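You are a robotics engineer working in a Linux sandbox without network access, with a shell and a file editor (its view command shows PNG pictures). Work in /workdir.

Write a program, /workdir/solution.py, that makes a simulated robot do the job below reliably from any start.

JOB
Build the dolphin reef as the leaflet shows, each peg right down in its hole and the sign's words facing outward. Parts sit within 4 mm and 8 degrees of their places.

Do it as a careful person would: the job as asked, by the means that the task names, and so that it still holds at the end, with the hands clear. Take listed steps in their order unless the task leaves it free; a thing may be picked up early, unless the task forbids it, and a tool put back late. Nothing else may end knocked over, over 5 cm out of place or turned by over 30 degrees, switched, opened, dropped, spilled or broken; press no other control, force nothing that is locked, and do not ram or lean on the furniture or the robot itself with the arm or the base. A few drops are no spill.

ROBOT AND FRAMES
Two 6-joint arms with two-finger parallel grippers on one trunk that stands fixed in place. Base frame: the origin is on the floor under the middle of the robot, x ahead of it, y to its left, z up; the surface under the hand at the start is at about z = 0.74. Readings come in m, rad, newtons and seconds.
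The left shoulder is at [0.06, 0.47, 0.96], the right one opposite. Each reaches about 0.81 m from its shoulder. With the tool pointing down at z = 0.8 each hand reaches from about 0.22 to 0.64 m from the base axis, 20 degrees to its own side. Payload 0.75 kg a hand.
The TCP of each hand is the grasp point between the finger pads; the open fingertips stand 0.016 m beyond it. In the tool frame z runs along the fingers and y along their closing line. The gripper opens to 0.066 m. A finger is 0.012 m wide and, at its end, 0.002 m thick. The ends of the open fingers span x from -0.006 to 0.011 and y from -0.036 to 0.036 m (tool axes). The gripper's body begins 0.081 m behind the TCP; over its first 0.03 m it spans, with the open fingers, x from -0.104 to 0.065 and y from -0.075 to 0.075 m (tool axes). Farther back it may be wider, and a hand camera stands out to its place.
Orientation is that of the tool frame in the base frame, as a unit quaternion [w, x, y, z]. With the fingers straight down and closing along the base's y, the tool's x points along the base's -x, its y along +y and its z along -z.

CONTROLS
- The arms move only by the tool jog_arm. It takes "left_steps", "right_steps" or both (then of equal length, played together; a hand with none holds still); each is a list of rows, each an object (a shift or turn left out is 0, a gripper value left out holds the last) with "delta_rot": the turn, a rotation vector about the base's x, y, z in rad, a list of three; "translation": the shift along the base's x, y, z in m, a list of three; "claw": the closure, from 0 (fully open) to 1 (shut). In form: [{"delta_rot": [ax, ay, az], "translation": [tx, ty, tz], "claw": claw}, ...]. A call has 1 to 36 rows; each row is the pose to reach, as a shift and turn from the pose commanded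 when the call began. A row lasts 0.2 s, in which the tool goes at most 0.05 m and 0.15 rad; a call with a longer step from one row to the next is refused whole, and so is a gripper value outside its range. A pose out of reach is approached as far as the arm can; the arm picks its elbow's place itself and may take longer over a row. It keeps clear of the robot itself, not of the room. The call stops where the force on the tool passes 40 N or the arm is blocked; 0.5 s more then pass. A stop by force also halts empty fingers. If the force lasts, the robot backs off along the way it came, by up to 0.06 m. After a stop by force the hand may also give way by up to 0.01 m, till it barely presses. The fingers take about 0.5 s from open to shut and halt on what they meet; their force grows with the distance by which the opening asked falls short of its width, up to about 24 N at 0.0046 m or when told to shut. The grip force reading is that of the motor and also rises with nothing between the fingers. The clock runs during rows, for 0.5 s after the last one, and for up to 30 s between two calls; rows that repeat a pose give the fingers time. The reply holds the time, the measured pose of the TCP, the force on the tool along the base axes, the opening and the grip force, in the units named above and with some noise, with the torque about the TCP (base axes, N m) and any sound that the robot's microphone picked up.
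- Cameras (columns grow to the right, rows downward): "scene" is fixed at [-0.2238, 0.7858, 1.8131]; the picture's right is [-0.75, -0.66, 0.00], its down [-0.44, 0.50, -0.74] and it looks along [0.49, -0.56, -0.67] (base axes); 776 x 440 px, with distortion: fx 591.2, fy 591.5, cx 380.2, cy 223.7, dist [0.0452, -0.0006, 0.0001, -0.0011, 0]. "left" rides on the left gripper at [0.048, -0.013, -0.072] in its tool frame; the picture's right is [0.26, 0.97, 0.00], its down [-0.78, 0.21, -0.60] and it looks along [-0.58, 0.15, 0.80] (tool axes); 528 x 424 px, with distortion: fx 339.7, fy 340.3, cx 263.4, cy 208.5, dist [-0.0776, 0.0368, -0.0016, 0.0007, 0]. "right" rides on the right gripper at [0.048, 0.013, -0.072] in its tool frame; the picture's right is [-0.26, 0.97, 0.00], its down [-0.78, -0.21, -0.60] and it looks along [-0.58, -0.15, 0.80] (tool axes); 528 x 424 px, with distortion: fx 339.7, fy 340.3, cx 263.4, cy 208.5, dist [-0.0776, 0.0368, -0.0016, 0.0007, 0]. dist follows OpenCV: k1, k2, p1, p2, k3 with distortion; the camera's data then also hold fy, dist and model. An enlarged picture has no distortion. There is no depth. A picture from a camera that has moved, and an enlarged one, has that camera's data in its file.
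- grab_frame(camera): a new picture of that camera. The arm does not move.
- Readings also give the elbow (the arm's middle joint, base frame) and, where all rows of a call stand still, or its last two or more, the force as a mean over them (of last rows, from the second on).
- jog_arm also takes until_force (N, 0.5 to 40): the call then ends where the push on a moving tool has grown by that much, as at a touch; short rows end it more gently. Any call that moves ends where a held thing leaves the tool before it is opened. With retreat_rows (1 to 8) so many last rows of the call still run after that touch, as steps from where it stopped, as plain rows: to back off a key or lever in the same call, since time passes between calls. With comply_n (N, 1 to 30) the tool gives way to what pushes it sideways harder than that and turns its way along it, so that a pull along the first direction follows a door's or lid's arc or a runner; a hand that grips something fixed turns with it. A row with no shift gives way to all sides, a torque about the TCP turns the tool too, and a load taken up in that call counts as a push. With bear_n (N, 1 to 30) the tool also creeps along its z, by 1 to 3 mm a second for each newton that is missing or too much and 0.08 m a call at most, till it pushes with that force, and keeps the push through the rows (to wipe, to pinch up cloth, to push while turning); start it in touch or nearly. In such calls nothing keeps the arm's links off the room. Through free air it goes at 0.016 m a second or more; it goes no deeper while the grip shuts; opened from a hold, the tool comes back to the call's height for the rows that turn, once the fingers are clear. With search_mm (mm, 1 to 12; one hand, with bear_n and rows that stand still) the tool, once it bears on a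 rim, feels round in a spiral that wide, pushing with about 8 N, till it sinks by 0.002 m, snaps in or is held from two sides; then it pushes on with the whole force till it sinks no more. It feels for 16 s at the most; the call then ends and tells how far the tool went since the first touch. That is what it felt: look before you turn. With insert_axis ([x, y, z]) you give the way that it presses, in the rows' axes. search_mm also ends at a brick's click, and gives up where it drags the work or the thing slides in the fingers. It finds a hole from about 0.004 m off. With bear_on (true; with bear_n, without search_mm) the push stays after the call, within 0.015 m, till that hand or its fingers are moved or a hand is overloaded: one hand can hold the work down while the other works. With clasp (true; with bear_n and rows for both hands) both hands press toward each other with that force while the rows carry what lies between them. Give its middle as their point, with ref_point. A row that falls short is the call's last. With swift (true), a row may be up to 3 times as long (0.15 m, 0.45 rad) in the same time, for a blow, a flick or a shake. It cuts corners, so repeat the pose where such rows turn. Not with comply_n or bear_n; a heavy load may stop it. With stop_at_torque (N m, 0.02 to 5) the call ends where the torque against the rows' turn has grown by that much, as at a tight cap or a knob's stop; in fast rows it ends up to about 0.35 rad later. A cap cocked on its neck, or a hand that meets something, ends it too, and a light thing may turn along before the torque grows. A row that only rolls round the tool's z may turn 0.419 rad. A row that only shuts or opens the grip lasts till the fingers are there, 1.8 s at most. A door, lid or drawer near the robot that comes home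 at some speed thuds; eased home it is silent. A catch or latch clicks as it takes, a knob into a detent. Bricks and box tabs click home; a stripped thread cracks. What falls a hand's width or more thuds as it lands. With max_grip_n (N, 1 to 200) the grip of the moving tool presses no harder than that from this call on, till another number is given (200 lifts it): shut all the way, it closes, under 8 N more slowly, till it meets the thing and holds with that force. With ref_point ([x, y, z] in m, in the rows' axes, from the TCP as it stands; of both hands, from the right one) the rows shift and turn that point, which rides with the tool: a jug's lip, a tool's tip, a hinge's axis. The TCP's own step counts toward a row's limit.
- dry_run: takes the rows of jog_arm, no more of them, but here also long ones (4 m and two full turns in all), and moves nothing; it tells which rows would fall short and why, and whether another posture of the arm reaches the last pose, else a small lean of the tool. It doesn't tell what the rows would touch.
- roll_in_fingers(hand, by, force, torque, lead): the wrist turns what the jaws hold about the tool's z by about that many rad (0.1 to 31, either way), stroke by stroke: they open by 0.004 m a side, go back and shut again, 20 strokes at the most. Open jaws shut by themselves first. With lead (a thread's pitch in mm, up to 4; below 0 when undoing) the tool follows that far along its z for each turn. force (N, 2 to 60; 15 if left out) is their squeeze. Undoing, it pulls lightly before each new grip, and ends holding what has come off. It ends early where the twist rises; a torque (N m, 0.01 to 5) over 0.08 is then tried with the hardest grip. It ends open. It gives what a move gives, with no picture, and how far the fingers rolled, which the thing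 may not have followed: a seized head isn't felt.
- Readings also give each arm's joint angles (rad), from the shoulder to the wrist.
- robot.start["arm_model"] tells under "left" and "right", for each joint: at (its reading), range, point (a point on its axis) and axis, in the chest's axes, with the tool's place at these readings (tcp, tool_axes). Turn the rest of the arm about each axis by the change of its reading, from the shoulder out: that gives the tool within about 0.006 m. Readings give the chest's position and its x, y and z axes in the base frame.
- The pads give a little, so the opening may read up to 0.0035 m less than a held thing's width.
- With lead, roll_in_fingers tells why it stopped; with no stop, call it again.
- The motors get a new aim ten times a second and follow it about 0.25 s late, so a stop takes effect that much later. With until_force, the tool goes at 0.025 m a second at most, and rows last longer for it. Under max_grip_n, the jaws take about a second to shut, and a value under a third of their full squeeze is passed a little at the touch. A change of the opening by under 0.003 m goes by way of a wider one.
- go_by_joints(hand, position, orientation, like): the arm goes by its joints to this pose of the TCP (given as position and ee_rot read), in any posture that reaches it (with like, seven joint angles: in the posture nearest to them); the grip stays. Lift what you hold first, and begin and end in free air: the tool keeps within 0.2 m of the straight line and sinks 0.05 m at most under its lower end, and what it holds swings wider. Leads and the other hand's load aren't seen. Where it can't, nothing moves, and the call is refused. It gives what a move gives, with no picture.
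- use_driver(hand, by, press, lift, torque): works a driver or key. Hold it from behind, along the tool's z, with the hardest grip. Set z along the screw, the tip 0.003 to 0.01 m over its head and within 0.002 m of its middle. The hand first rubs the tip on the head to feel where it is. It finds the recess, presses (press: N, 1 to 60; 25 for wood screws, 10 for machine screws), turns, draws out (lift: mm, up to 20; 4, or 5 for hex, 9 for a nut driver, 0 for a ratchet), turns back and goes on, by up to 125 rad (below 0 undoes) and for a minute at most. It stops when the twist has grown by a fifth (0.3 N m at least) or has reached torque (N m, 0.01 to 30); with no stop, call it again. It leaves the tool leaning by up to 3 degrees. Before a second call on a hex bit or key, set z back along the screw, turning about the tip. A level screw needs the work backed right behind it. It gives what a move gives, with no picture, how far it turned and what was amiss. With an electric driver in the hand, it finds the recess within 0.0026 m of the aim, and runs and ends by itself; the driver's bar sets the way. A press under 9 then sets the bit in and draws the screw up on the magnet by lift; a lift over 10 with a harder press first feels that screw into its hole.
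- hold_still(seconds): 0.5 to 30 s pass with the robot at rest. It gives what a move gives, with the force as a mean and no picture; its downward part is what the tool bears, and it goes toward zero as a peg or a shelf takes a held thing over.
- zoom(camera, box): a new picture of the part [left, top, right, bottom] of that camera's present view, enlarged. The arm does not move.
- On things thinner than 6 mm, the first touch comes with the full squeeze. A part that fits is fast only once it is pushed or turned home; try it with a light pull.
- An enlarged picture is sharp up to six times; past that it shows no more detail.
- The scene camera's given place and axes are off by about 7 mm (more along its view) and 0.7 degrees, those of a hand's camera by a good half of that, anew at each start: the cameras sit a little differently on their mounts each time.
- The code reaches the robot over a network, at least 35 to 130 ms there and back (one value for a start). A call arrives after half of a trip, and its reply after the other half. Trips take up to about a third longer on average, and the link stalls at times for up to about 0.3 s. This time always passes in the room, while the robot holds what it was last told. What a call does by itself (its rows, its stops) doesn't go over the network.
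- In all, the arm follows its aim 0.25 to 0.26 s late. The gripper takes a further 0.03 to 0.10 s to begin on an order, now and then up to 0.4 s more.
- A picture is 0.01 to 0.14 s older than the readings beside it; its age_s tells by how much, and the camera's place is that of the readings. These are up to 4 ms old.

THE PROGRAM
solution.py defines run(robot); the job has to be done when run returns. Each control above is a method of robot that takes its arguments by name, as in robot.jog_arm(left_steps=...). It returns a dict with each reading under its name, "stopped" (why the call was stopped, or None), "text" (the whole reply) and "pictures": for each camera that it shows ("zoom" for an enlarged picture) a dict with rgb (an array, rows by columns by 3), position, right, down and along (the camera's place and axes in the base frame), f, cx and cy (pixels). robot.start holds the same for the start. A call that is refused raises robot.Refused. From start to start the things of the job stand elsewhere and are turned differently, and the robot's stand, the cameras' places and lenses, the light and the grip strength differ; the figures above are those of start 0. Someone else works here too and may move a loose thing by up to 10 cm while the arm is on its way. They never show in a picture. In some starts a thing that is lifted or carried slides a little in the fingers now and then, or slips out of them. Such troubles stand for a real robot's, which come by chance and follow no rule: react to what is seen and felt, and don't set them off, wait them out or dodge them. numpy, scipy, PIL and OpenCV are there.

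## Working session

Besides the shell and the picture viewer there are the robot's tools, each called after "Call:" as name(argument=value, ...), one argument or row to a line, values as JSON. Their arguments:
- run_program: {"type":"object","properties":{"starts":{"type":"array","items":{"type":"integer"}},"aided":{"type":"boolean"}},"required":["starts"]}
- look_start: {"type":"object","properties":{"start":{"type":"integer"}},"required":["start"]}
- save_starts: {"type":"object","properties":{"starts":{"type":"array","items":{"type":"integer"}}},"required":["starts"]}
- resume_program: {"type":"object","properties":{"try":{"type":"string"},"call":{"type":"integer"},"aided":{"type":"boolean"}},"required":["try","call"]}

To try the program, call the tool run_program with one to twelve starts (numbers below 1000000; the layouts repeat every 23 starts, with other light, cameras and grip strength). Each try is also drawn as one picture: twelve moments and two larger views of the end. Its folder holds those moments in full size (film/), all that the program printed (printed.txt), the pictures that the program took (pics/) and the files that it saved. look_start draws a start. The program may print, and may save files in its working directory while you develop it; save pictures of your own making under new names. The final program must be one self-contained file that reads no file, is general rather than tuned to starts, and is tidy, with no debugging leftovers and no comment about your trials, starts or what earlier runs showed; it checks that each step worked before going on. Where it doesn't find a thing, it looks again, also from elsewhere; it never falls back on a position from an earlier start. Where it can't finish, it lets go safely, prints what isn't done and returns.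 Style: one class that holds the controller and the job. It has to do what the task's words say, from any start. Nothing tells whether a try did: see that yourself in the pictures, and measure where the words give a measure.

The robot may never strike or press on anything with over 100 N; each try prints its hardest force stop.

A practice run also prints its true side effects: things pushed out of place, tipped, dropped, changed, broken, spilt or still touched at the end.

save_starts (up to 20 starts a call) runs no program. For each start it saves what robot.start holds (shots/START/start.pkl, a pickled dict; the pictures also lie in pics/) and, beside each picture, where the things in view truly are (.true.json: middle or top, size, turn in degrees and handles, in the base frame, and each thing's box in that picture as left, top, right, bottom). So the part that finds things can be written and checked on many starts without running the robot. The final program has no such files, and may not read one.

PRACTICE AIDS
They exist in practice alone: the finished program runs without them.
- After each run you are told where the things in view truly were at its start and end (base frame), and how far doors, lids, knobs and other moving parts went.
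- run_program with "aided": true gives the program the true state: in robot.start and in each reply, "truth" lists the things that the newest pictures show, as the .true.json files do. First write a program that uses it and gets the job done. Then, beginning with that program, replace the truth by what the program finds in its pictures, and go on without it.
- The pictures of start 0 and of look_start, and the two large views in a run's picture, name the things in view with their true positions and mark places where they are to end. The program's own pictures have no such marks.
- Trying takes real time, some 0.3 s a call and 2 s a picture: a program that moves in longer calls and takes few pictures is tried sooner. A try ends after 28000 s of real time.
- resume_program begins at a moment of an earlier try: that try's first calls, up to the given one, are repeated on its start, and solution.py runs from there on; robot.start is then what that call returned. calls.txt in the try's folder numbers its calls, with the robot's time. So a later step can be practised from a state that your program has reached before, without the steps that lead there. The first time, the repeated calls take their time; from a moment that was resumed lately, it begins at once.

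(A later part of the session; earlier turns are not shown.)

View /workdir/tmp/sc0.png

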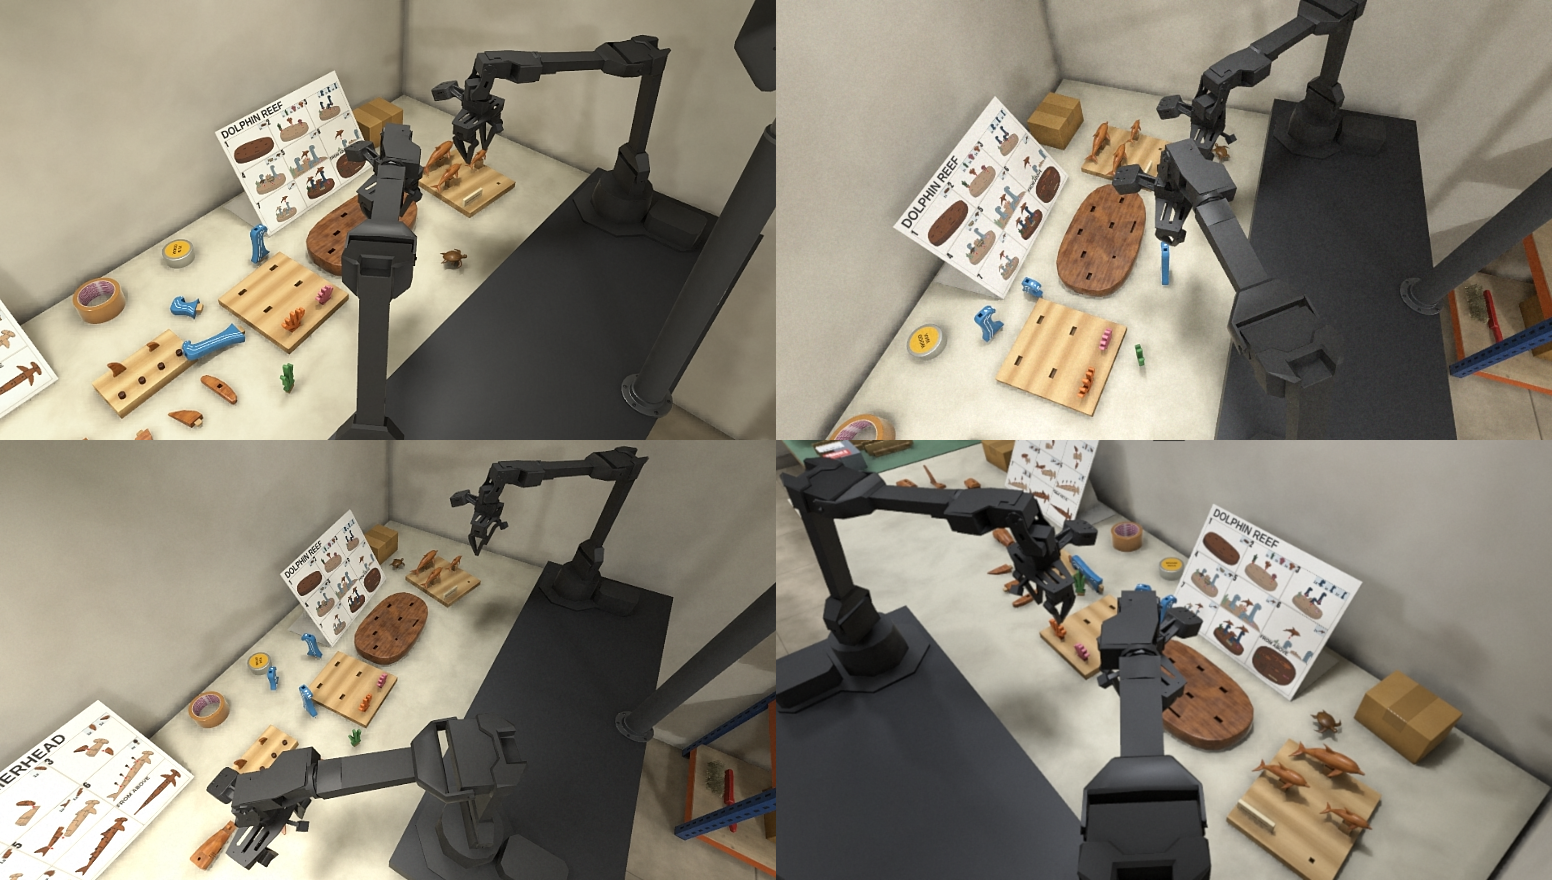

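```bash
cd /workdir; python3 -c "
import json,glob,pickle
import numpy as np
names=['green seaweed','tall wave','medium wave','short wave','pegged turtle','orange coral','title sign','large leaping dolphin','reef base']
for s in range(26):
    T={}
    for c in ['scene','left','right']:
        for t in json.load(open(f'shots/{s}/pics/000_{c}.true.json'))['things']:
            T[t['name']]=t
    print(s,' | '.join(('%s %.2f %.2f %d/%d'%(n[:3],*T[n]['centre'][:2],T[n]['yaw'],T[n]['tilt']) if n in T else n[:3]+' ?') for n in names))
for s in range(26):
    d=pickle.load(open(f'shots/{s}/start.pkl','rb'))
    p=d['pictures']['scene']
    print(s,d['left_position'],d['right_position'],p['position'],p['f'],d['pictures']['left']['f'],d['chest position'])
"
```

```text
0 gre 0.35 0.39 110/0 | tal 0.55 0.42 -5/75 | med 0.68 0.18 -84/0 | sho 0.69 0.40 -50/90 | peg 0.31 -0.12 -140/0 | ora 0.45 0.29 -87/0 | tit 0.40 -0.34 -96/0 | lar 0.57 -0.40 -96/0 | ree 0.55 -0.06 -90/0
1 gre 0.36 0.28 -57/0 | tal 0.36 0.06 -71/0 | med 0.71 0.30 -110/0 | sho 0.67 0.19 172/0 | peg 0.30 -0.40 -50/0 | ora 0.46 0.36 -94/0 | tit 0.50 -0.25 -95/0 | lar 0.67 -0.31 -95/0 | ree 0.55 -0.01 -90/0
2 gre 0.41 0.39 67/0 | tal 0.59 0.37 164/0 | med 0.72 0.19 13/0 | sho 0.75 0.35 -59/0 | peg 0.72 -0.38 -106/0 | ora 0.45 0.28 -88/0 | tit 0.45 -0.32 -106/0 | lar 0.60 -0.41 -106/0 | ree ?
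3 gre 0.58 0.46 136/0 | tal 0.63 0.48 91/74 | med 0.67 0.19 0/0 | sho 0.69 0.30 122/0 | peg 0.72 -0.27 -108/0 | ora 0.43 0.34 -89/0 | tit 0.44 -0.32 -81/0 | lar 0.62 -0.34 -81/0 | ree 0.55 -0.01 -90/0
4 gre 0.57 0.34 -33/0 | tal 0.29 0.07 43/0 | med 0.40 -0.03 -122/0 | sho 0.73 0.29 -13/0 | peg 0.26 -0.21 53/0 | ora 0.46 0.23 -88/0 | tit 0.48 -0.41 -90/0 | lar 0.66 -0.46 -90/0 | ree 0.55 -0.11 -90/0
5 gre 0.36 0.34 -145/0 | tal 0.56 0.43 95/74 | med 0.30 0.26 116/0 | sho 0.67 0.39 -13/90 | peg 0.30 -0.45 98/0 | ora 0.46 0.29 -93/0 | tit 0.41 -0.30 -92/0 | lar 0.59 -0.36 -92/0 | ree 0.55 -0.06 -90/0
6 gre 0.55 0.43 -76/0 | tal 0.74 0.26 33/0 | med 0.71 0.43 58/0 | sho 0.73 0.32 -11/0 | peg 0.44 -0.50 -92/0 | ora 0.45 0.35 -90/0 | tit 0.43 -0.26 -84/0 | lar 0.61 -0.29 -84/0 | ree ?
7 gre 0.37 0.08 -47/0 | tal 0.54 0.51 -179/90 | med 0.36 0.01 144/0 | sho 0.45 0.19 177/0 | peg 0.37 -0.15 -68/0 | ora 0.40 0.38 -98/0 | tit 0.44 -0.30 -101/0 | lar 0.61 -0.38 -101/0 | ree 0.55 -0.01 -90/0
8 gre 0.41 0.10 -179/0 | tal 0.77 0.36 -47/0 | med 0.75 0.29 6/0 | sho 0.34 0.34 -122/0 | peg 0.39 -0.30 -134/0 | ora 0.50 0.30 -90/0 | tit 0.52 -0.36 -81/0 | lar 0.70 -0.38 -81/0 | ree 0.60 -0.06 -90/0
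9 gre 0.30 0.28 87/0 | tal 0.71 0.31 175/0 | med 0.48 0.41 -127/0 | sho 0.68 0.24 -92/0 | peg 0.34 -0.12 157/0 | ora 0.43 0.28 -91/0 | tit 0.46 -0.38 -80/0 | lar 0.64 -0.39 -80/0 | ree 0.55 -0.06 -90/0
10 gre 0.51 0.42 131/0 | tal 0.67 0.35 91/0 | med 0.40 0.14 102/0 | sho 0.36 0.33 -77/0 | peg 0.34 -0.03 117/0 | ora 0.45 0.30 -90/0 | tit 0.42 -0.35 -98/0 | lar 0.58 -0.42 -98/0 | ree 0.55 -0.06 -90/0
11 gre 0.37 0.07 89/0 | tal 0.48 0.41 83/0 | med 0.66 0.24 105/90 | sho 0.74 0.28 -56/0 | peg 0.35 -0.51 -2/38 | ora 0.40 0.28 -89/0 | tit 0.38 -0.32 -91/0 | lar 0.55 -0.37 -91/0 | ree 0.55 -0.06 -90/0
12 gre 0.51 0.41 76/0 | tal 0.41 0.41 -37/0 | med 0.70 0.33 101/0 | sho 0.68 0.16 -72/0 | peg 0.48 -0.50 112/0 | ora 0.44 0.28 -86/0 | tit 0.53 -0.37 -83/0 | lar 0.70 -0.40 -83/0 | ree 0.55 -0.06 -90/0
13 gre 0.69 0.24 157/0 | tal 0.58 0.46 -48/0 | med 0.45 0.45 148/0 | sho 0.39 0.12 -104/0 | peg 0.28 -0.02 70/0 | ora 0.44 0.33 -87/0 | tit 0.41 -0.35 -62/0 | lar 0.59 -0.30 -62/0 | ree 0.55 -0.01 -90/0
14 gre 0.53 0.43 5/0 | tal 0.45 0.40 -11/0 | med 0.71 0.30 153/0 | sho 0.40 0.18 65/0 | peg 0.31 -0.54 -114/41 | ora 0.45 0.30 -90/0 | tit 0.32 -0.36 -71/0 | lar 0.50 -0.35 -71/0 | ree 0.55 -0.06 -90/0
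15 gre 0.56 0.13 -163/0 | tal 0.32 0.21 173/97 | med 0.61 0.42 -171/0 | sho 0.29 0.03 -26/0 | peg 0.39 -0.05 -81/0 | ora 0.45 0.30 -88/0 | tit 0.41 -0.30 -117/0 | lar 0.54 -0.42 -117/0 | ree 0.55 -0.06 -90/0
16 gre 0.33 0.08 31/0 | tal 0.24 0.14 -61/0 | med 0.68 0.31 84/0 | sho 0.52 0.41 -118/0 | peg 0.27 -0.36 22/0 | ora 0.44 0.28 -89/0 | tit 0.50 -0.34 -85/0 | lar 0.68 -0.38 -85/0 | ree 0.55 -0.06 -90/0
17 gre 0.73 0.38 -9/0 | tal 0.33 0.14 -21/0 | med 0.32 0.31 84/90 | sho 0.70 0.31 -43/0 | peg 0.38 -0.19 33/0 | ora 0.44 0.28 -90/0 | tit 0.47 -0.40 -72/0 | lar 0.66 -0.39 -72/0 | ree 0.55 -0.06 -90/0
18 gre 0.69 0.17 -155/0 | tal 0.73 0.29 -74/90 | med 0.43 0.40 111/0 | sho 0.64 0.41 73/0 | peg 0.46 -0.57 131/0 | ora 0.44 0.28 -85/0 | tit 0.50 -0.32 -85/0 | lar 0.68 -0.35 -85/0 | ree 0.55 -0.06 -90/0
19 gre 0.72 0.28 -124/0 | tal 0.36 0.32 106/0 | med 0.73 0.32 62/90 | sho 0.40 -0.10 43/0 | peg 0.28 -0.23 -72/0 | ora 0.43 0.34 -89/0 | tit 0.50 -0.25 -108/0 | lar 0.65 -0.35 -108/0 | ree 0.55 -0.01 -90/0
20 gre 0.64 0.41 -146/0 | tal 0.74 0.36 -101/0 | med 0.73 0.23 10/0 | sho 0.36 0.35 -56/0 | peg 0.41 -0.41 134/43 | ora 0.46 0.28 -89/0 | tit 0.48 -0.30 -93/0 | lar 0.66 -0.36 -93/0 | ree 0.55 -0.06 -90/0
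21 gre 0.55 0.40 157/0 | tal 0.69 0.31 73/0 | med 0.27 0.07 17/0 | sho 0.69 0.14 94/62 | peg 0.33 -0.08 19/0 | ora 0.45 0.28 -87/0 | tit 0.47 -0.34 -89/0 | lar 0.65 -0.38 -89/0 | ree 0.55 -0.06 -90/0
22 gre 0.72 0.28 -89/0 | tal 0.28 0.40 71/0 | med 0.38 0.10 -119/0 | sho 0.73 0.35 -129/0 | peg 0.35 -0.13 106/0 | ora 0.46 0.36 -91/0 | tit 0.50 -0.33 -76/0 | lar 0.68 -0.33 -76/0 | ree 0.55 -0.01 -90/0
23 gre 0.35 0.39 110/0 | tal 0.55 0.42 -5/75 | med 0.68 0.18 -84/0 | sho 0.69 0.40 -50/90 | peg 0.31 -0.12 -140/0 | ora 0.45 0.29 -87/0 | tit 0.40 -0.34 -96/0 | lar 0.57 -0.40 -96/0 | ree 0.55 -0.06 -90/0
24 gre 0.36 0.28 -57/0 | tal 0.36 0.06 -71/0 | med 0.71 0.30 -110/0 | sho 0.67 0.19 172/0 | peg 0.30 -0.40 -50/0 | ora 0.46 0.36 -94/0 | tit 0.50 -0.25 -95/0 | lar 0.67 -0.31 -95/0 | ree 0.55 -0.01 -90/0
25 gre 0.41 0.39 67/0 | tal 0.59 0.37 164/0 | med 0.72 0.19 13/0 | sho 0.75 0.35 -59/0 | peg 0.72 -0.38 -106/0 | ora 0.45 0.28 -88/0 | tit 0.45 -0.32 -106/0 | lar 0.60 -0.41 -106/0 | ree 0.55 -0.06 -90/0
0 [0.3381, 0.1048, 1.0268] [0.313, -0.1659, 1.062] [-0.2238  0.7858  1.8131] 591.2 339.7 [0.0, -0.0001, 0.9599]
1 [0.3408, 0.0969, 1.0323] [0.3254, -0.1402, 1.0007] [0.2576 0.5353 1.6894] 410.4 339.7 [0.0, -0.0002, 0.9601]
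2 [0.3525, 0.6831, 0.9833] [0.3521, -0.2265, 1.0632] [0.1147 0.7281 1.6888] 356.9 339.7 [0.0001, 0.0001, 0.9601]
3 [0.3272, 0.1364, 1.0492] [0.3288, -0.1324, 1.0191] [ 0.0407 -0.5076  1.6334] 488.6 339.7 [0.0002, -0.0001, 0.96]
4 [0.3421, 0.0923, 1.0449] [0.335, -0.2509, 1.0749] [0.2587 0.7334 1.4444] 486.2 339.7 [-0.0001, -0.0, 0.96]
5 [0.3318, 0.1215, 0.9989] [0.4346, -0.2752, 1.0062] [-0.1539  0.7405  1.973 ] 591.2 339.7 [-0.0, 0.0002, 0.96]
6 [0.323, 0.7181, 0.9754] [0.3148, -0.1616, 1.0373] [0.0033 0.7642 1.6448] 384.7 339.7 [-0.0001, -0.0, 0.9599]
7 [0.3482, 0.0624, 0.9648] [0.345, -0.2364, 1.0011] [-0.4041  0.9066  1.5685] 591.2 339.7 [-0.0, -0.0002, 0.96]
8 [0.3472, 0.0708, 1.0197] [0.3651, -0.2039, 1.0383] [0.3034 0.7614 1.4196] 443.0 339.7 [0.0001, -0.0, 0.9601]
9 [0.2789, 0.0797, 1.0742] [0.3259, -0.1388, 1.0141] [-0.1708  0.9267  2.2497] 591.2 339.7 [-0.0001, -0.0001, 0.96]
10 [0.2646, 0.1194, 1.0894] [0.3106, -0.1705, 1.0781] [0.0156 0.7896 1.8576] 586.2 339.7 [0.0001, 0.0002, 0.9599]
11 [0.3459, 0.0726, 0.966] [0.4617, -0.377, 1.0163] [-0.2384  0.9799  2.1549] 591.2 339.7 [0.0, -0.0001, 0.9598]
12 [0.3446, 0.0814, 0.966] [0.2967, -0.1939, 1.0972] [-0.06    0.7817  1.8096] 562.5 339.7 [-0.0002, 0.0, 0.96]
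13 [0.368, 0.1991, 1.0306] [0.3274, -0.1361, 1.0338] [-0.5259  1.5693  2.2477] 591.2 339.7 [-0.0, -0.0001, 0.9601]
14 [0.3338, 0.1193, 1.0382] [0.4041, -0.2292, 0.9881] [-0.0738  1.0846  2.159 ] 591.2 339.7 [0.0, -0.0, 0.96]
15 [0.4031, 0.1115, 0.9651] [0.3136, -0.1645, 1.059] [0.1145 0.532  1.6427] 486.6 339.7 [0.0, 0.0001, 0.9599]
16 [0.3397, 0.0999, 1.0] [0.4289, -0.2925, 1.0276] [0.0849 0.895  1.8596] 587.4 339.7 [0.0001, -0.0002, 0.96]
17 [0.3335, 0.12, 1.0432] [0.3283, -0.1329, 1.0494] [-0.2281  1.0427  2.1009] 591.2 339.7 [0.0, 0.0, 0.96]
18 [0.361, 0.6752, 1.0478] [0.3949, -0.2098, 1.0029] [0.1562 0.7878 1.6772] 374.4 339.7 [0.0, 0.0002, 0.96]
19 [0.3141, 0.1633, 1.0635] [0.3686, -0.1975, 1.0005] [0.1018 0.6773 1.9775] 580.5 339.7 [-0.0001, -0.0, 0.9599]
20 [0.2685, 0.1106, 1.0776] [0.323, -0.1454, 1.0208] [0.1294 0.6851 1.4204] 439.7 339.7 [-0.0, 0.0001, 0.96]
21 [0.3267, 0.137, 1.0307] [0.3145, -0.1628, 1.0923] [-0.5606  0.9716  1.8957] 591.2 339.7 [0.0001, -0.0001, 0.9599]
22 [0.335, 0.1151, 0.9971] [0.3642, -0.2059, 1.0168] [0.2471 0.596  1.6387] 370.5 339.7 [0.0, -0.0002, 0.96]
23 [0.3854, 0.1614, 0.9665] [0.2621, -0.1242, 1.0739] [0.0453 0.5963 1.6306] 436.0 339.7 [0.0001, -0.0002, 0.9601]
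24 [0.3303, 0.1285, 1.026] [0.3219, -0.1481, 1.031] [0.1676 0.5766 1.634 ] 430.1 339.7 [0.0002, -0.0, 0.96]
25 [0.3375, 0.1064, 1.0395] [0.3732, -0.1888, 1.0204] [-0.0341  0.6042  1.9593] 589.1 339.7 [0.0002, 0.0, 0.96]
```

View /workdir/tmp/sc1.png

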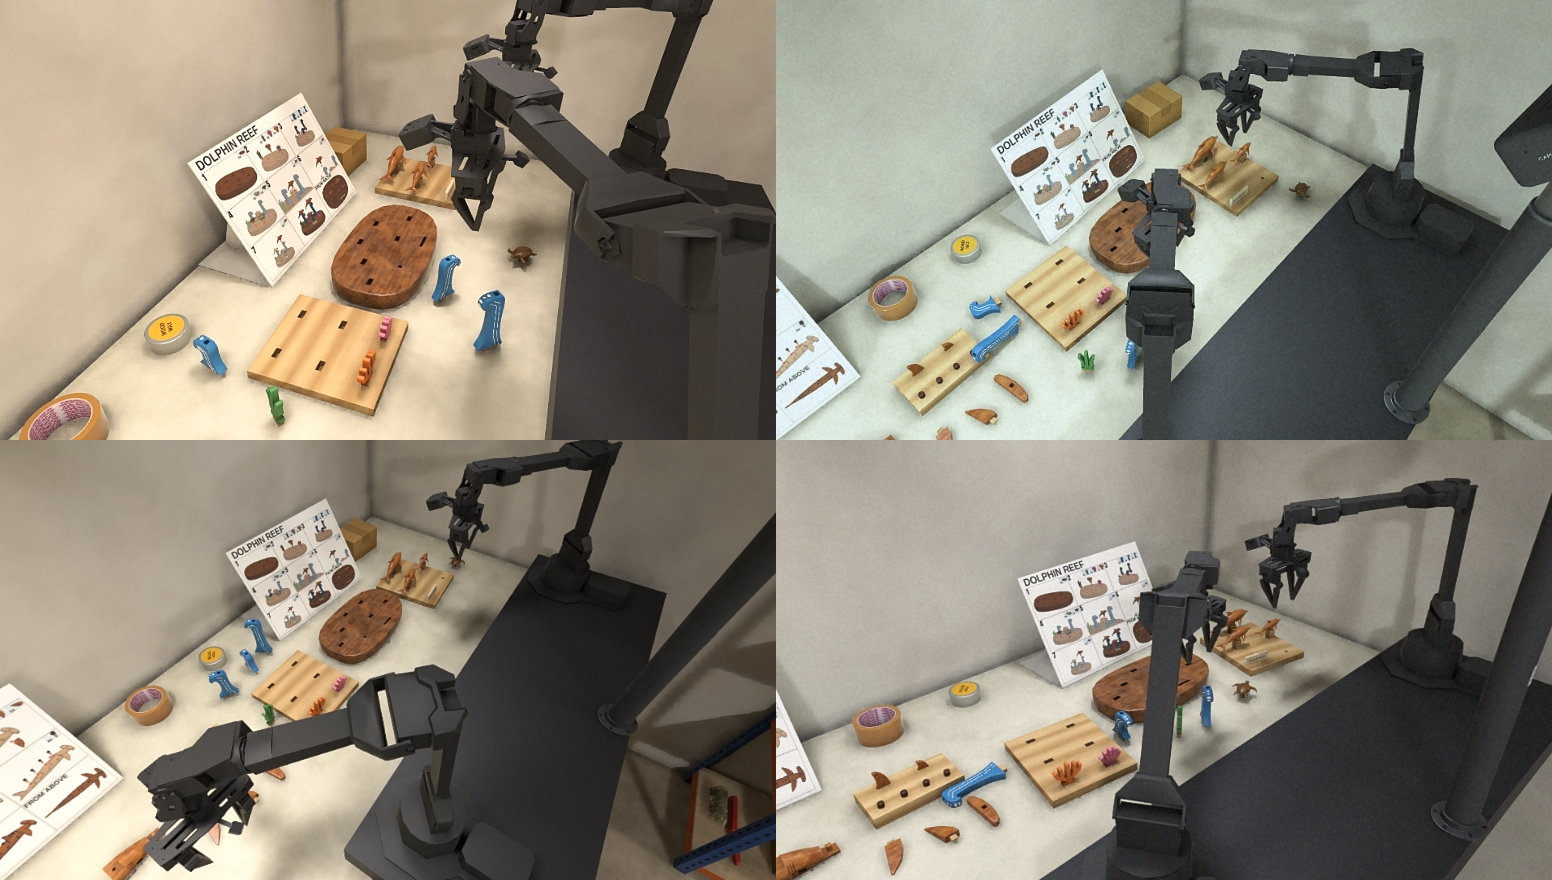

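```bash
cd /workdir; cat > solution.py <<'EOF'
import numpy as np, pickle, time
def proj(p, X):
    d=np.array(X)-p['position']
    z=d@p['along']
    return p['cx']+p['f']*(d@p['right'])/z, p['cy']+p['f']*(d@p['down'])/z, z
def run(robot):
    print(dir(robot))
    print(robot.start.get('truth'))
    p=robot.start['pictures']['scene']
    r=robot.zoom(camera='scene',box=[110,90,310,290])
    print(r['text']); print({k:(v if k!='rgb' else v.shape) for k,v in r['pictures']['zoom'].items()})
    print(r.keys())
    for b in ([130,170,230,270],[160,130,260,230],[190,100,290,200],[180,190,280,290],[210,150,310,250],[260,180,380,300],[290,100,390,200]):
        r=robot.zoom(camera='scene',box=b)
    r=robot.zoom(camera='right',box=[230,270,420,424])
    print({k:(v if k!='rgb' else v.shape) for k,v in r['pictures']['zoom'].items()})
    r=robot.jog_arm(left_steps=[{'translation':[0,0.02,0]}])
    print(r['text'], r.keys(), r['pictures'].keys())
    print(r.get('truth'))
    r=robot.dry_run(left_steps=[{'translation':[0.45,0.25,-0.25]}])
    print(r['text'], r.keys())
    r=robot.hold_still(seconds=0.5)
    print(r['text'], r.keys())
    r=robot.grab_frame(camera='left')
    print(r['text'], r.keys())
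EOF
```

```text
(no output)
```

Call:
run_program(
  starts=[1],
  aided=true,
)

```text
start 1: the program ran to its end; ended at 3 s after 13 calls; force stops 0; side effects: none; picture: runs/003_start1/film.png
truly, at the start (base frame, m): orange coral middle [0.455, 0.363, 0.779], turned -94.0 degrees; pink coral middle [0.448, 0.263, 0.774], turned -94.0 degrees; green seaweed middle [0.364, 0.279, 0.781], turned -57.0 degrees; tall wave middle [0.365, 0.058, 0.809], turned -71.0 degrees; medium wave middle [0.714, 0.302, 0.792], turned -110.0 degrees; short wave middle [0.669, 0.187, 0.775], turned 172.0 degrees; pegged turtle middle [0.304, -0.399, 0.759], turned -50.0 degrees; title sign middle [0.501, -0.25, 0.766], turned -95.0 degrees; large leaping dolphin middle [0.671, -0.314, 0.804], turned -95.0 degrees; medium leaping dolphin middle [0.59, -0.256, 0.802], turned -95.0 degrees; small leaping dolphin middle [0.579, -0.385, 0.798], turned -95.0 degrees; reef base middle [0.548, -0.008, 0.761], turned -90.0 degrees; drying board middle [0.58, -0.316, 0.764], turned -95.0 degrees; drying board middle [0.537, 0.308, 0.75], turned -94.0 degrees
truly, at the end (base frame, m): orange coral middle [0.455, 0.363, 0.779], turned -94.0 degrees; pink coral middle [0.448, 0.263, 0.774], turned -94.0 degrees; green seaweed middle [0.364, 0.279, 0.781], turned -57.0 degrees; tall wave middle [0.365, 0.058, 0.809], turned -71.0 degrees; medium wave middle [0.714, 0.302, 0.792], turned -110.0 degrees; short wave middle [0.669, 0.187, 0.775], turned 172.0 degrees; pegged turtle middle [0.304, -0.399, 0.759], turned -50.0 degrees; title sign middle [0.501, -0.25, 0.766], turned -95.0 degrees; large leaping dolphin middle [0.671, -0.314, 0.804], turned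 -95.0 degrees; medium leaping dolphin middle [0.59, -0.256, 0.802], turned -95.0 degrees; small leaping dolphin middle [0.579, -0.385, 0.798], turned -95.0 degrees; reef base middle [0.548, -0.008, 0.761], turned -90.0 degrees; drying board middle [0.537, 0.308, 0.75], turned -94.0 degrees; drying board middle [0.58, -0.316, 0.764], turned -95.0 degrees
1, -0.25, 0.766], 'size': [0.076, 0.008, 0.039], 'yaw': -95.0, 'tilt': 0, 'foot_top_z': [0.747, 0.786]}, {'name': 'large leaping dolphin', 'centre': [0.671, -0.314, 0.804], 'size': [0.137, 0.061, 0.067], 'yaw': -95.0, 'tilt': 0, 'foot_top_z': [0.77, 0.837]}, {'name': 'medium leaping dolphin', 'centre': [0.59, -0.256, 0.802], 'size': [0.109, 0.049, 0.053], 'yaw': -95.0, 'tilt': 0, 'foot_top_z': [0.775, 0.828]}, {'name': 'small leaping dolphin', 'centre': [0.579, -0.385, 0.798], 'size': [0.084, 0.038, 0.046], 'yaw': -95.0, 'tilt': 0, 'foot_top_z': [0.775, 0.821]}, {'name': 'reef base', 'centre': [0.548, -0.008, 0.761], 'size': [0.336, 0.201, 0.042], 'yaw': -90.0, 'tilt': 0, 'foot_top_z': [0.74, 0.782]}, {'name': 'drying board', 'centre': [0.537, 0.308, 0.75], 'size': [0.2, 0.23, 0.02], 'yaw': -94.0, 'tilt': 0, 'foot_top_z': [0.74, 0.76]}, {'name': 'drying board', 'centre': [0.58, -0.316, 0.764], 'size': [0.2, 0.23, 0.048], 'yaw': -95.0, 'tilt': 0, 'foot_top_z': [0.74, 0.788]}]
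left hand would fall short: row 1 (row 1: the arm is stretched; short by 0.213 m and 0.0 rad; no clear posture reaches the last pose from here) dict_keys(['stopped', 'text', 'left hand would fall short', 'truth', 'pictures'])
time_s: 3.2
left_position: [0.3406, 0.1136, 1.0225]
left_ee_rot: [-0.011, -0.001, 1.0, 0.015]
left_force: [11.9, -16.5, 4.8]
left_mean force: [12.38, -16.8, 5.29]
left_wrist_torque: [0.23, 0.23, 0.04]
left_opening: 0.066
left_finger_force: 0.0
left_joint angles: [0.904, 0.36, 0.0, 1.204, 0.0, 1.616, 0.904]
left_elbow: [0.1601, 0.3431, 1.2201]
right_position: [0.3255, -0.1401, 1.0009]
right_ee_rot: [-0.003, -0.001, 1.0, -0.006]
right_force: [-1.6, -3.6, -1.7]
right_mean force: [-2.48, -3.63, -1.91]
right_wrist_torque: [0.23, -0.05, 0.0]
right_opening: 0.066
right_finger_force: 0.0
right_joint angles: [0.894, 0.237, 0.0, 1.457, -0.002, 1.459, 0.892]
right_elbow: [0.1402, -0.3702, 1.2382]
chest position: [0.0, -0.0002, 0.9601]
chest axes: [[1.0, 0.0, 0.0], [0.0, 1.0, 0.0], [0.0, 0.0, 1.0]] dict_keys(['stopped', 'text', 'time_s', 'left_position', 'left_ee_rot', 'left_force', 'left_mean force', 'left_wrist_torque', 'left_opening', 'left_finger_force', 'left_joint angles', 'left_elbow', 'right_position', 'right_ee_rot', 'right_force', 'right_mean force', 'right_wrist_torque', 'right_opening', 'right_finger_force', 'right_joint angles', 'right_elbow', 'chest position', 'chest axes', 'truth', 'pictures'])
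taken dict_keys(['stopped', 'text', 'taken', 'truth', 'pictures'])
```

```bash
cd /workdir; ls -R runs/003_start1; cut -c1-900 runs/003_start1/printed.txt | head -70; cat runs/003_start1/calls.txt
```

```text
runs/003_start1:
calls.txt
film
film.png
pics
printed.txt
solution.py

runs/003_start1/film:
00_0s.png
01_0s.png
02_0s.png
03_0s.png
04_0s.png
05_0s.png
06_3s.png
07_3s.png
08_3s.png
09_3s.png
10_3s.png
11_3s.png

runs/003_start1/pics:
000_left.json
000_left.png
000_right.json
000_right.png
000_scene.json
000_scene.png
001_zoom.json
001_zoom.png
002_zoom.json
002_zoom.png
003_zoom.json
003_zoom.png
004_zoom.json
004_zoom.png
005_zoom.json
005_zoom.png
006_zoom.json
006_zoom.png
007_zoom.json
007_zoom.png
008_zoom.json
008_zoom.png
009_zoom.json
009_zoom.png
013_left.json
013_left.png
['Refused', '__class__', '__delattr__', '__dict__', '__dir__', '__doc__', '__eq__', '__firstlineno__', '__format__', '__ge__', '__getattr__', '__getattribute__', '__getstate__', '__gt__', '__hash__', '__init__', '__init_subclass__', '__le__', '__lt__', '__module__', '__ne__', '__new__', '__reduce__', '__reduce_ex__', '__repr__', '__setattr__', '__sizeof__', '__static_attributes__', '__str__', '__subclasshook__', '__weakref__', '_answer', '_n', 'start']
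[{'name': 'orange coral', 'centre': [0.455, 0.363, 0.779], 'size': [0.061, 0.012, 0.065], 'yaw': -94.0, 'tilt': 0, 'foot_top_z': [0.747, 0.812]}, {'name': 'pink coral', 'centre': [0.448, 0.263, 0.774], 'size': [0.049, 0.012, 0.054], 'yaw': -94.0, 'tilt': 0, 'foot_top_z': [0.747, 0.801]}, {'name': 'green seaweed', 'centre': [0.364, 0.279, 0.781], 'size': [0.037, 0.012, 0.082], 'yaw': -57.0, 'tilt': 0, 'foot_top_z': [0.74, 0.822]}, {'name': 'tall wave', 'centre': [0.365, 0.058, 0.809], 'size': [0.058, 0.018, 0.138], 'yaw': -71.0, 'tilt': 0, 'foot_top_z': [0.74, 0.878]}, {'name': 'medium wave', 'centre': [0.714, 0.302, 0.792], 'size': [0.058, 0.018, 0.105], 'yaw': -110.0, 'tilt': 0, 'foot_top_z': [0.74, 0.845]}, {'name': 'short wave', 'centre': [0.669, 0.187, 0.775], 'size': [0.058, 0.018, 0.071], 'yaw': 172.0, 'tilt': 0, 'foot_top_z': [0.74, 0.811]}, {'name': 'pegged turtle', 'centre': [0.
2.22 times; it has an f, cx and cy of its own
{'position': array([0.2576, 0.5353, 1.6894]), 'right': array([-0.9636, -0.2672,  0.    ]), 'down': array([-0.2202,  0.7939, -0.5667]), 'along': array([ 0.1515, -0.5461, -0.8239]), 'f': 913.1, 'cx': 759.8, 'cy': 295.4, 'age_s': 0.128, 'rgb': (443, 776, 3)}
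dict_keys(['stopped', 'text', '2.22 times; it has an f, cx and cy of its own', 'truth', 'pictures'])
{'position': array([ 0.2787, -0.1258,  1.0729]), 'right': array([ 0.2537,  0.9671, -0.0151]), 'down': array([ 0.7801, -0.1954,  0.5944]), 'along': array([ 0.5719, -0.1625, -0.8041]), 'f': 890.6, 'cx': 96.2, 'cy': -161.7, 'age_s': 0.133, 'rgb': (425, 528, 3)}
time_s: 2.0
left_position: [0.3411, 0.1129, 1.0231]
left_ee_rot: [-0.011, -0.001, 1.0, 0.015]
left_force: [12.4, -16.1, 5.3]
left_wrist_torque: [0.23, 0.28, 0.05]
left_opening: 0.066
left_finger_force: 0.1
left_joint angles: [0.904, 0.361, 0.0, 1.197, 0.0, 1.62, 0.904]
left_elbow: [0.16, 0.3431, 1.2189]
right_position: [0.3255, -0.1402, 1.0008]
right_ee_rot: [-0.003, -0.001, 1.0, -0.006]
right_force: [-2.7, -4.5, -2.7]
right_wrist_torque: [0.23, -0.02, 0.01]
right_opening: 0.066
right_finger_force: 0.1
right_joint angles: [0.894, 0.237, 0.0, 1.457, -0.002, 1.459, 0.892]
right_elbow: [0.1402, -0.3702, 1.2382]
left joints allow a turn about the tool's z of: [3.84, -2.094]
chest position: [0.0, -0.0002, 0.9601]
chest axes: [[1.0, 0.0, 0.0], [0.0, 1.0, 0.0], [0.0, 0.0, 1.0]] dict_keys(['stopped', 'text', 'time_s', 'left_position', 'left_ee_rot', 'left_force', 'left_wrist_torque', 'left_opening', 'left_finger_force', 'left_joint angles', 'left_elbow', 'right_position', 'right_ee_rot', 'right_force', 'right_wrist_torque', 'right_opening', 'right_finger_force', 'right_joint angles', 'right_elbow', "left joints allow a turn about the tool's z of", 'chest position', 'chest axes', 'truth', 'pictures']) dict_keys([])
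[{'name': 'orange coral', 'centre': [0.455, 0.363, 0.779], 'size': [0.061, 0.012, 0.065], 'yaw': -94.0, 'tilt': 0, 'foot_top_z': [0.747, 0.812]}, {'name': 'pink coral', 'centre': [0.448, 0.263, 0.774], 'size': [0.049, 0.012, 0.054], 'yaw': -94.0, 'tilt': 0, 'foot_top_z': [0.747, 0.801]}, {'name': 'green seaweed', 'centre': [0.364, 0.279, 0.781], 'size': [0.037, 0.012, 0.082], 'yaw': -57.0, 'tilt': 0, 'foot_top_z': [0.74, 0.822]}, {'name': 'tall wave', 'centre': [0.365, 0.058, 0.809], 'size': [0.058, 0.018, 0.138], 'yaw': -71.0, 'tilt': 0, 'foot_top_z': [0.74, 0.878]}, {'name': 'medium wave', 'centre': [0.714, 0.302, 0.792], 'size': [0.058, 0.018, 0.105], 'yaw': -110.0, 'tilt': 0, 'foot_top_z': [0.74, 0.845]}, {'name': 'short wave', 'centre': [0.669, 0.187, 0.775], 'size': [0.058, 0.018, 0.071], 'yaw': 172.0, 'tilt': 0, 'foot_top_z': [0.74, 0.811]}, {'name': 'pegged turtle', 'centre': [0.
left hand would fall short: row 1 (row 1: the arm is stretched; short by 0.213 m and 0.0 rad; no clear posture reaches the last pose from here) dict_keys(['stopped', 'text', 'left hand would fall short', 'truth', 'pictures'])
time_s: 3.2
left_position: [0.3406, 0.1136, 1.0225]
left_ee_rot: [-0.011, -0.001, 1.0, 0.015]
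left_force: [11.9, -16.5, 4.8]
left_mean force: [12.38, -16.8, 5.29]
left_wrist_torque: [0.23, 0.23, 0.04]
left_opening: 0.066
left_finger_force: 0.0
left_joint angles: [0.904, 0.36, 0.0, 1.204, 0.0, 1.616, 0.904]
left_elbow: [0.1601, 0.3431, 1.2201]
right_position: [0.3255, -0.1401, 1.0009]
right_ee_rot: [-0.003, -0.001, 1.0, -0.006]
right_force: [-1.6, -3.6, -1.7]
right_mean force: [-2.48, -3.63, -1.91]
right_wrist_torque: [0.23, -0.05, 0.0]
right_opening: 0.066
right_finger_force: 0.0
right_joint angles: [0.894, 0.237, 0.0, 1.457, -0.002, 1.459, 0.892]
right_elbow: [0.1402, -0.3702, 1.2382]
chest position: [0.0, -0.0002, 0.9601]
chest axes: [[1.0, 0.0, 0.0], [0.0, 1.0, 0.0], [0.0, 0.0, 1.0]] dict_keys(['stopped', 'text', 'time_s', 'left_position', 'left_ee_rot', 'left_force', 'left_mean force', 'left_wrist_torque', 'left_opening', 'left_finger_force', 'left_joint angles', 'left_elbow', 'right_position', 'right_ee_rot', 'right_force', 'right_mean force', 'right_wrist_torque', 'right_opening', 'right_finger_force', 'right_joint angles', 'right_elbow', 'chest position', 'chest axes', 'truth', 'pictures'])
taken dict_keys(['stopped', 'text', 'taken', 'truth', 'pictures'])
1 0.1 s zoom
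2 0.3 s zoom
3 0.5 s zoom
4 0.6 s zoom
5 0.7 s zoom
6 0.8 s zoom
7 0.9 s zoom
8 1.1 s zoom
9 1.2 s zoom
10 2.0 s jog_arm
11 2.1 s dry_run
12 3.2 s hold_still
13 3.4 s grab_frame
```

View /workdir/runs/003_start1/film.png

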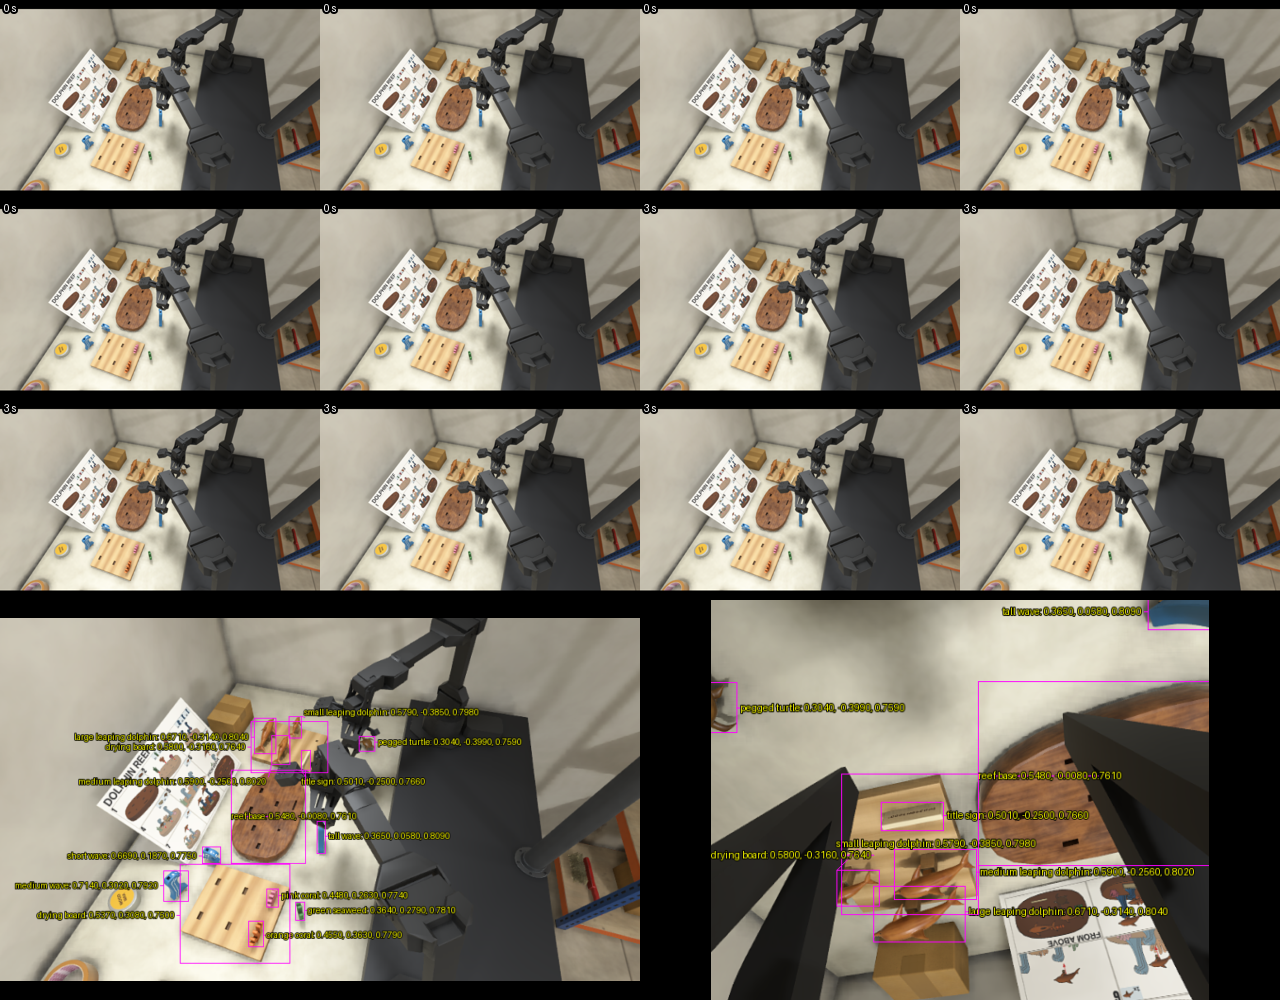

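```bash
cd /workdir; cat > mont.py <<'EOF'
import sys
from PIL import Image, ImageDraw
def mont(files,out,cols=2,scale=1.0,rot=False):
    ims=[Image.open(f).convert('RGB') for f in files]
    if rot: ims=[i.rotate(180) for i in ims]
    ims=[i.resize((int(i.width*scale),int(i.height*scale)),Image.LANCZOS) for i in ims]
    w=max(i.width for i in ims);h=max(i.height for i in ims)
    M=Image.new('RGB',(w*cols,h*((len(ims)+cols-1)//cols)))
    for k,i in enumerate(ims):
        ImageDraw.Draw(i).text((2,2),files[k].split('/')[-1][:-4],fill=(255,0,0))
        M.paste(i,(w*(k%cols),h*(k//cols)))
    M.save(out)
if __name__=='__main__':
    a=sys.argv[1:]
    mont(a[4:],a[0],int(a[1]),float(a[2]),a[3]=='r')
EOF
python3 mont.py tmp/m.png 2 1 n runs/003_start1/pics/00[1-4]_zoom.png
```

```text
(no output)
```

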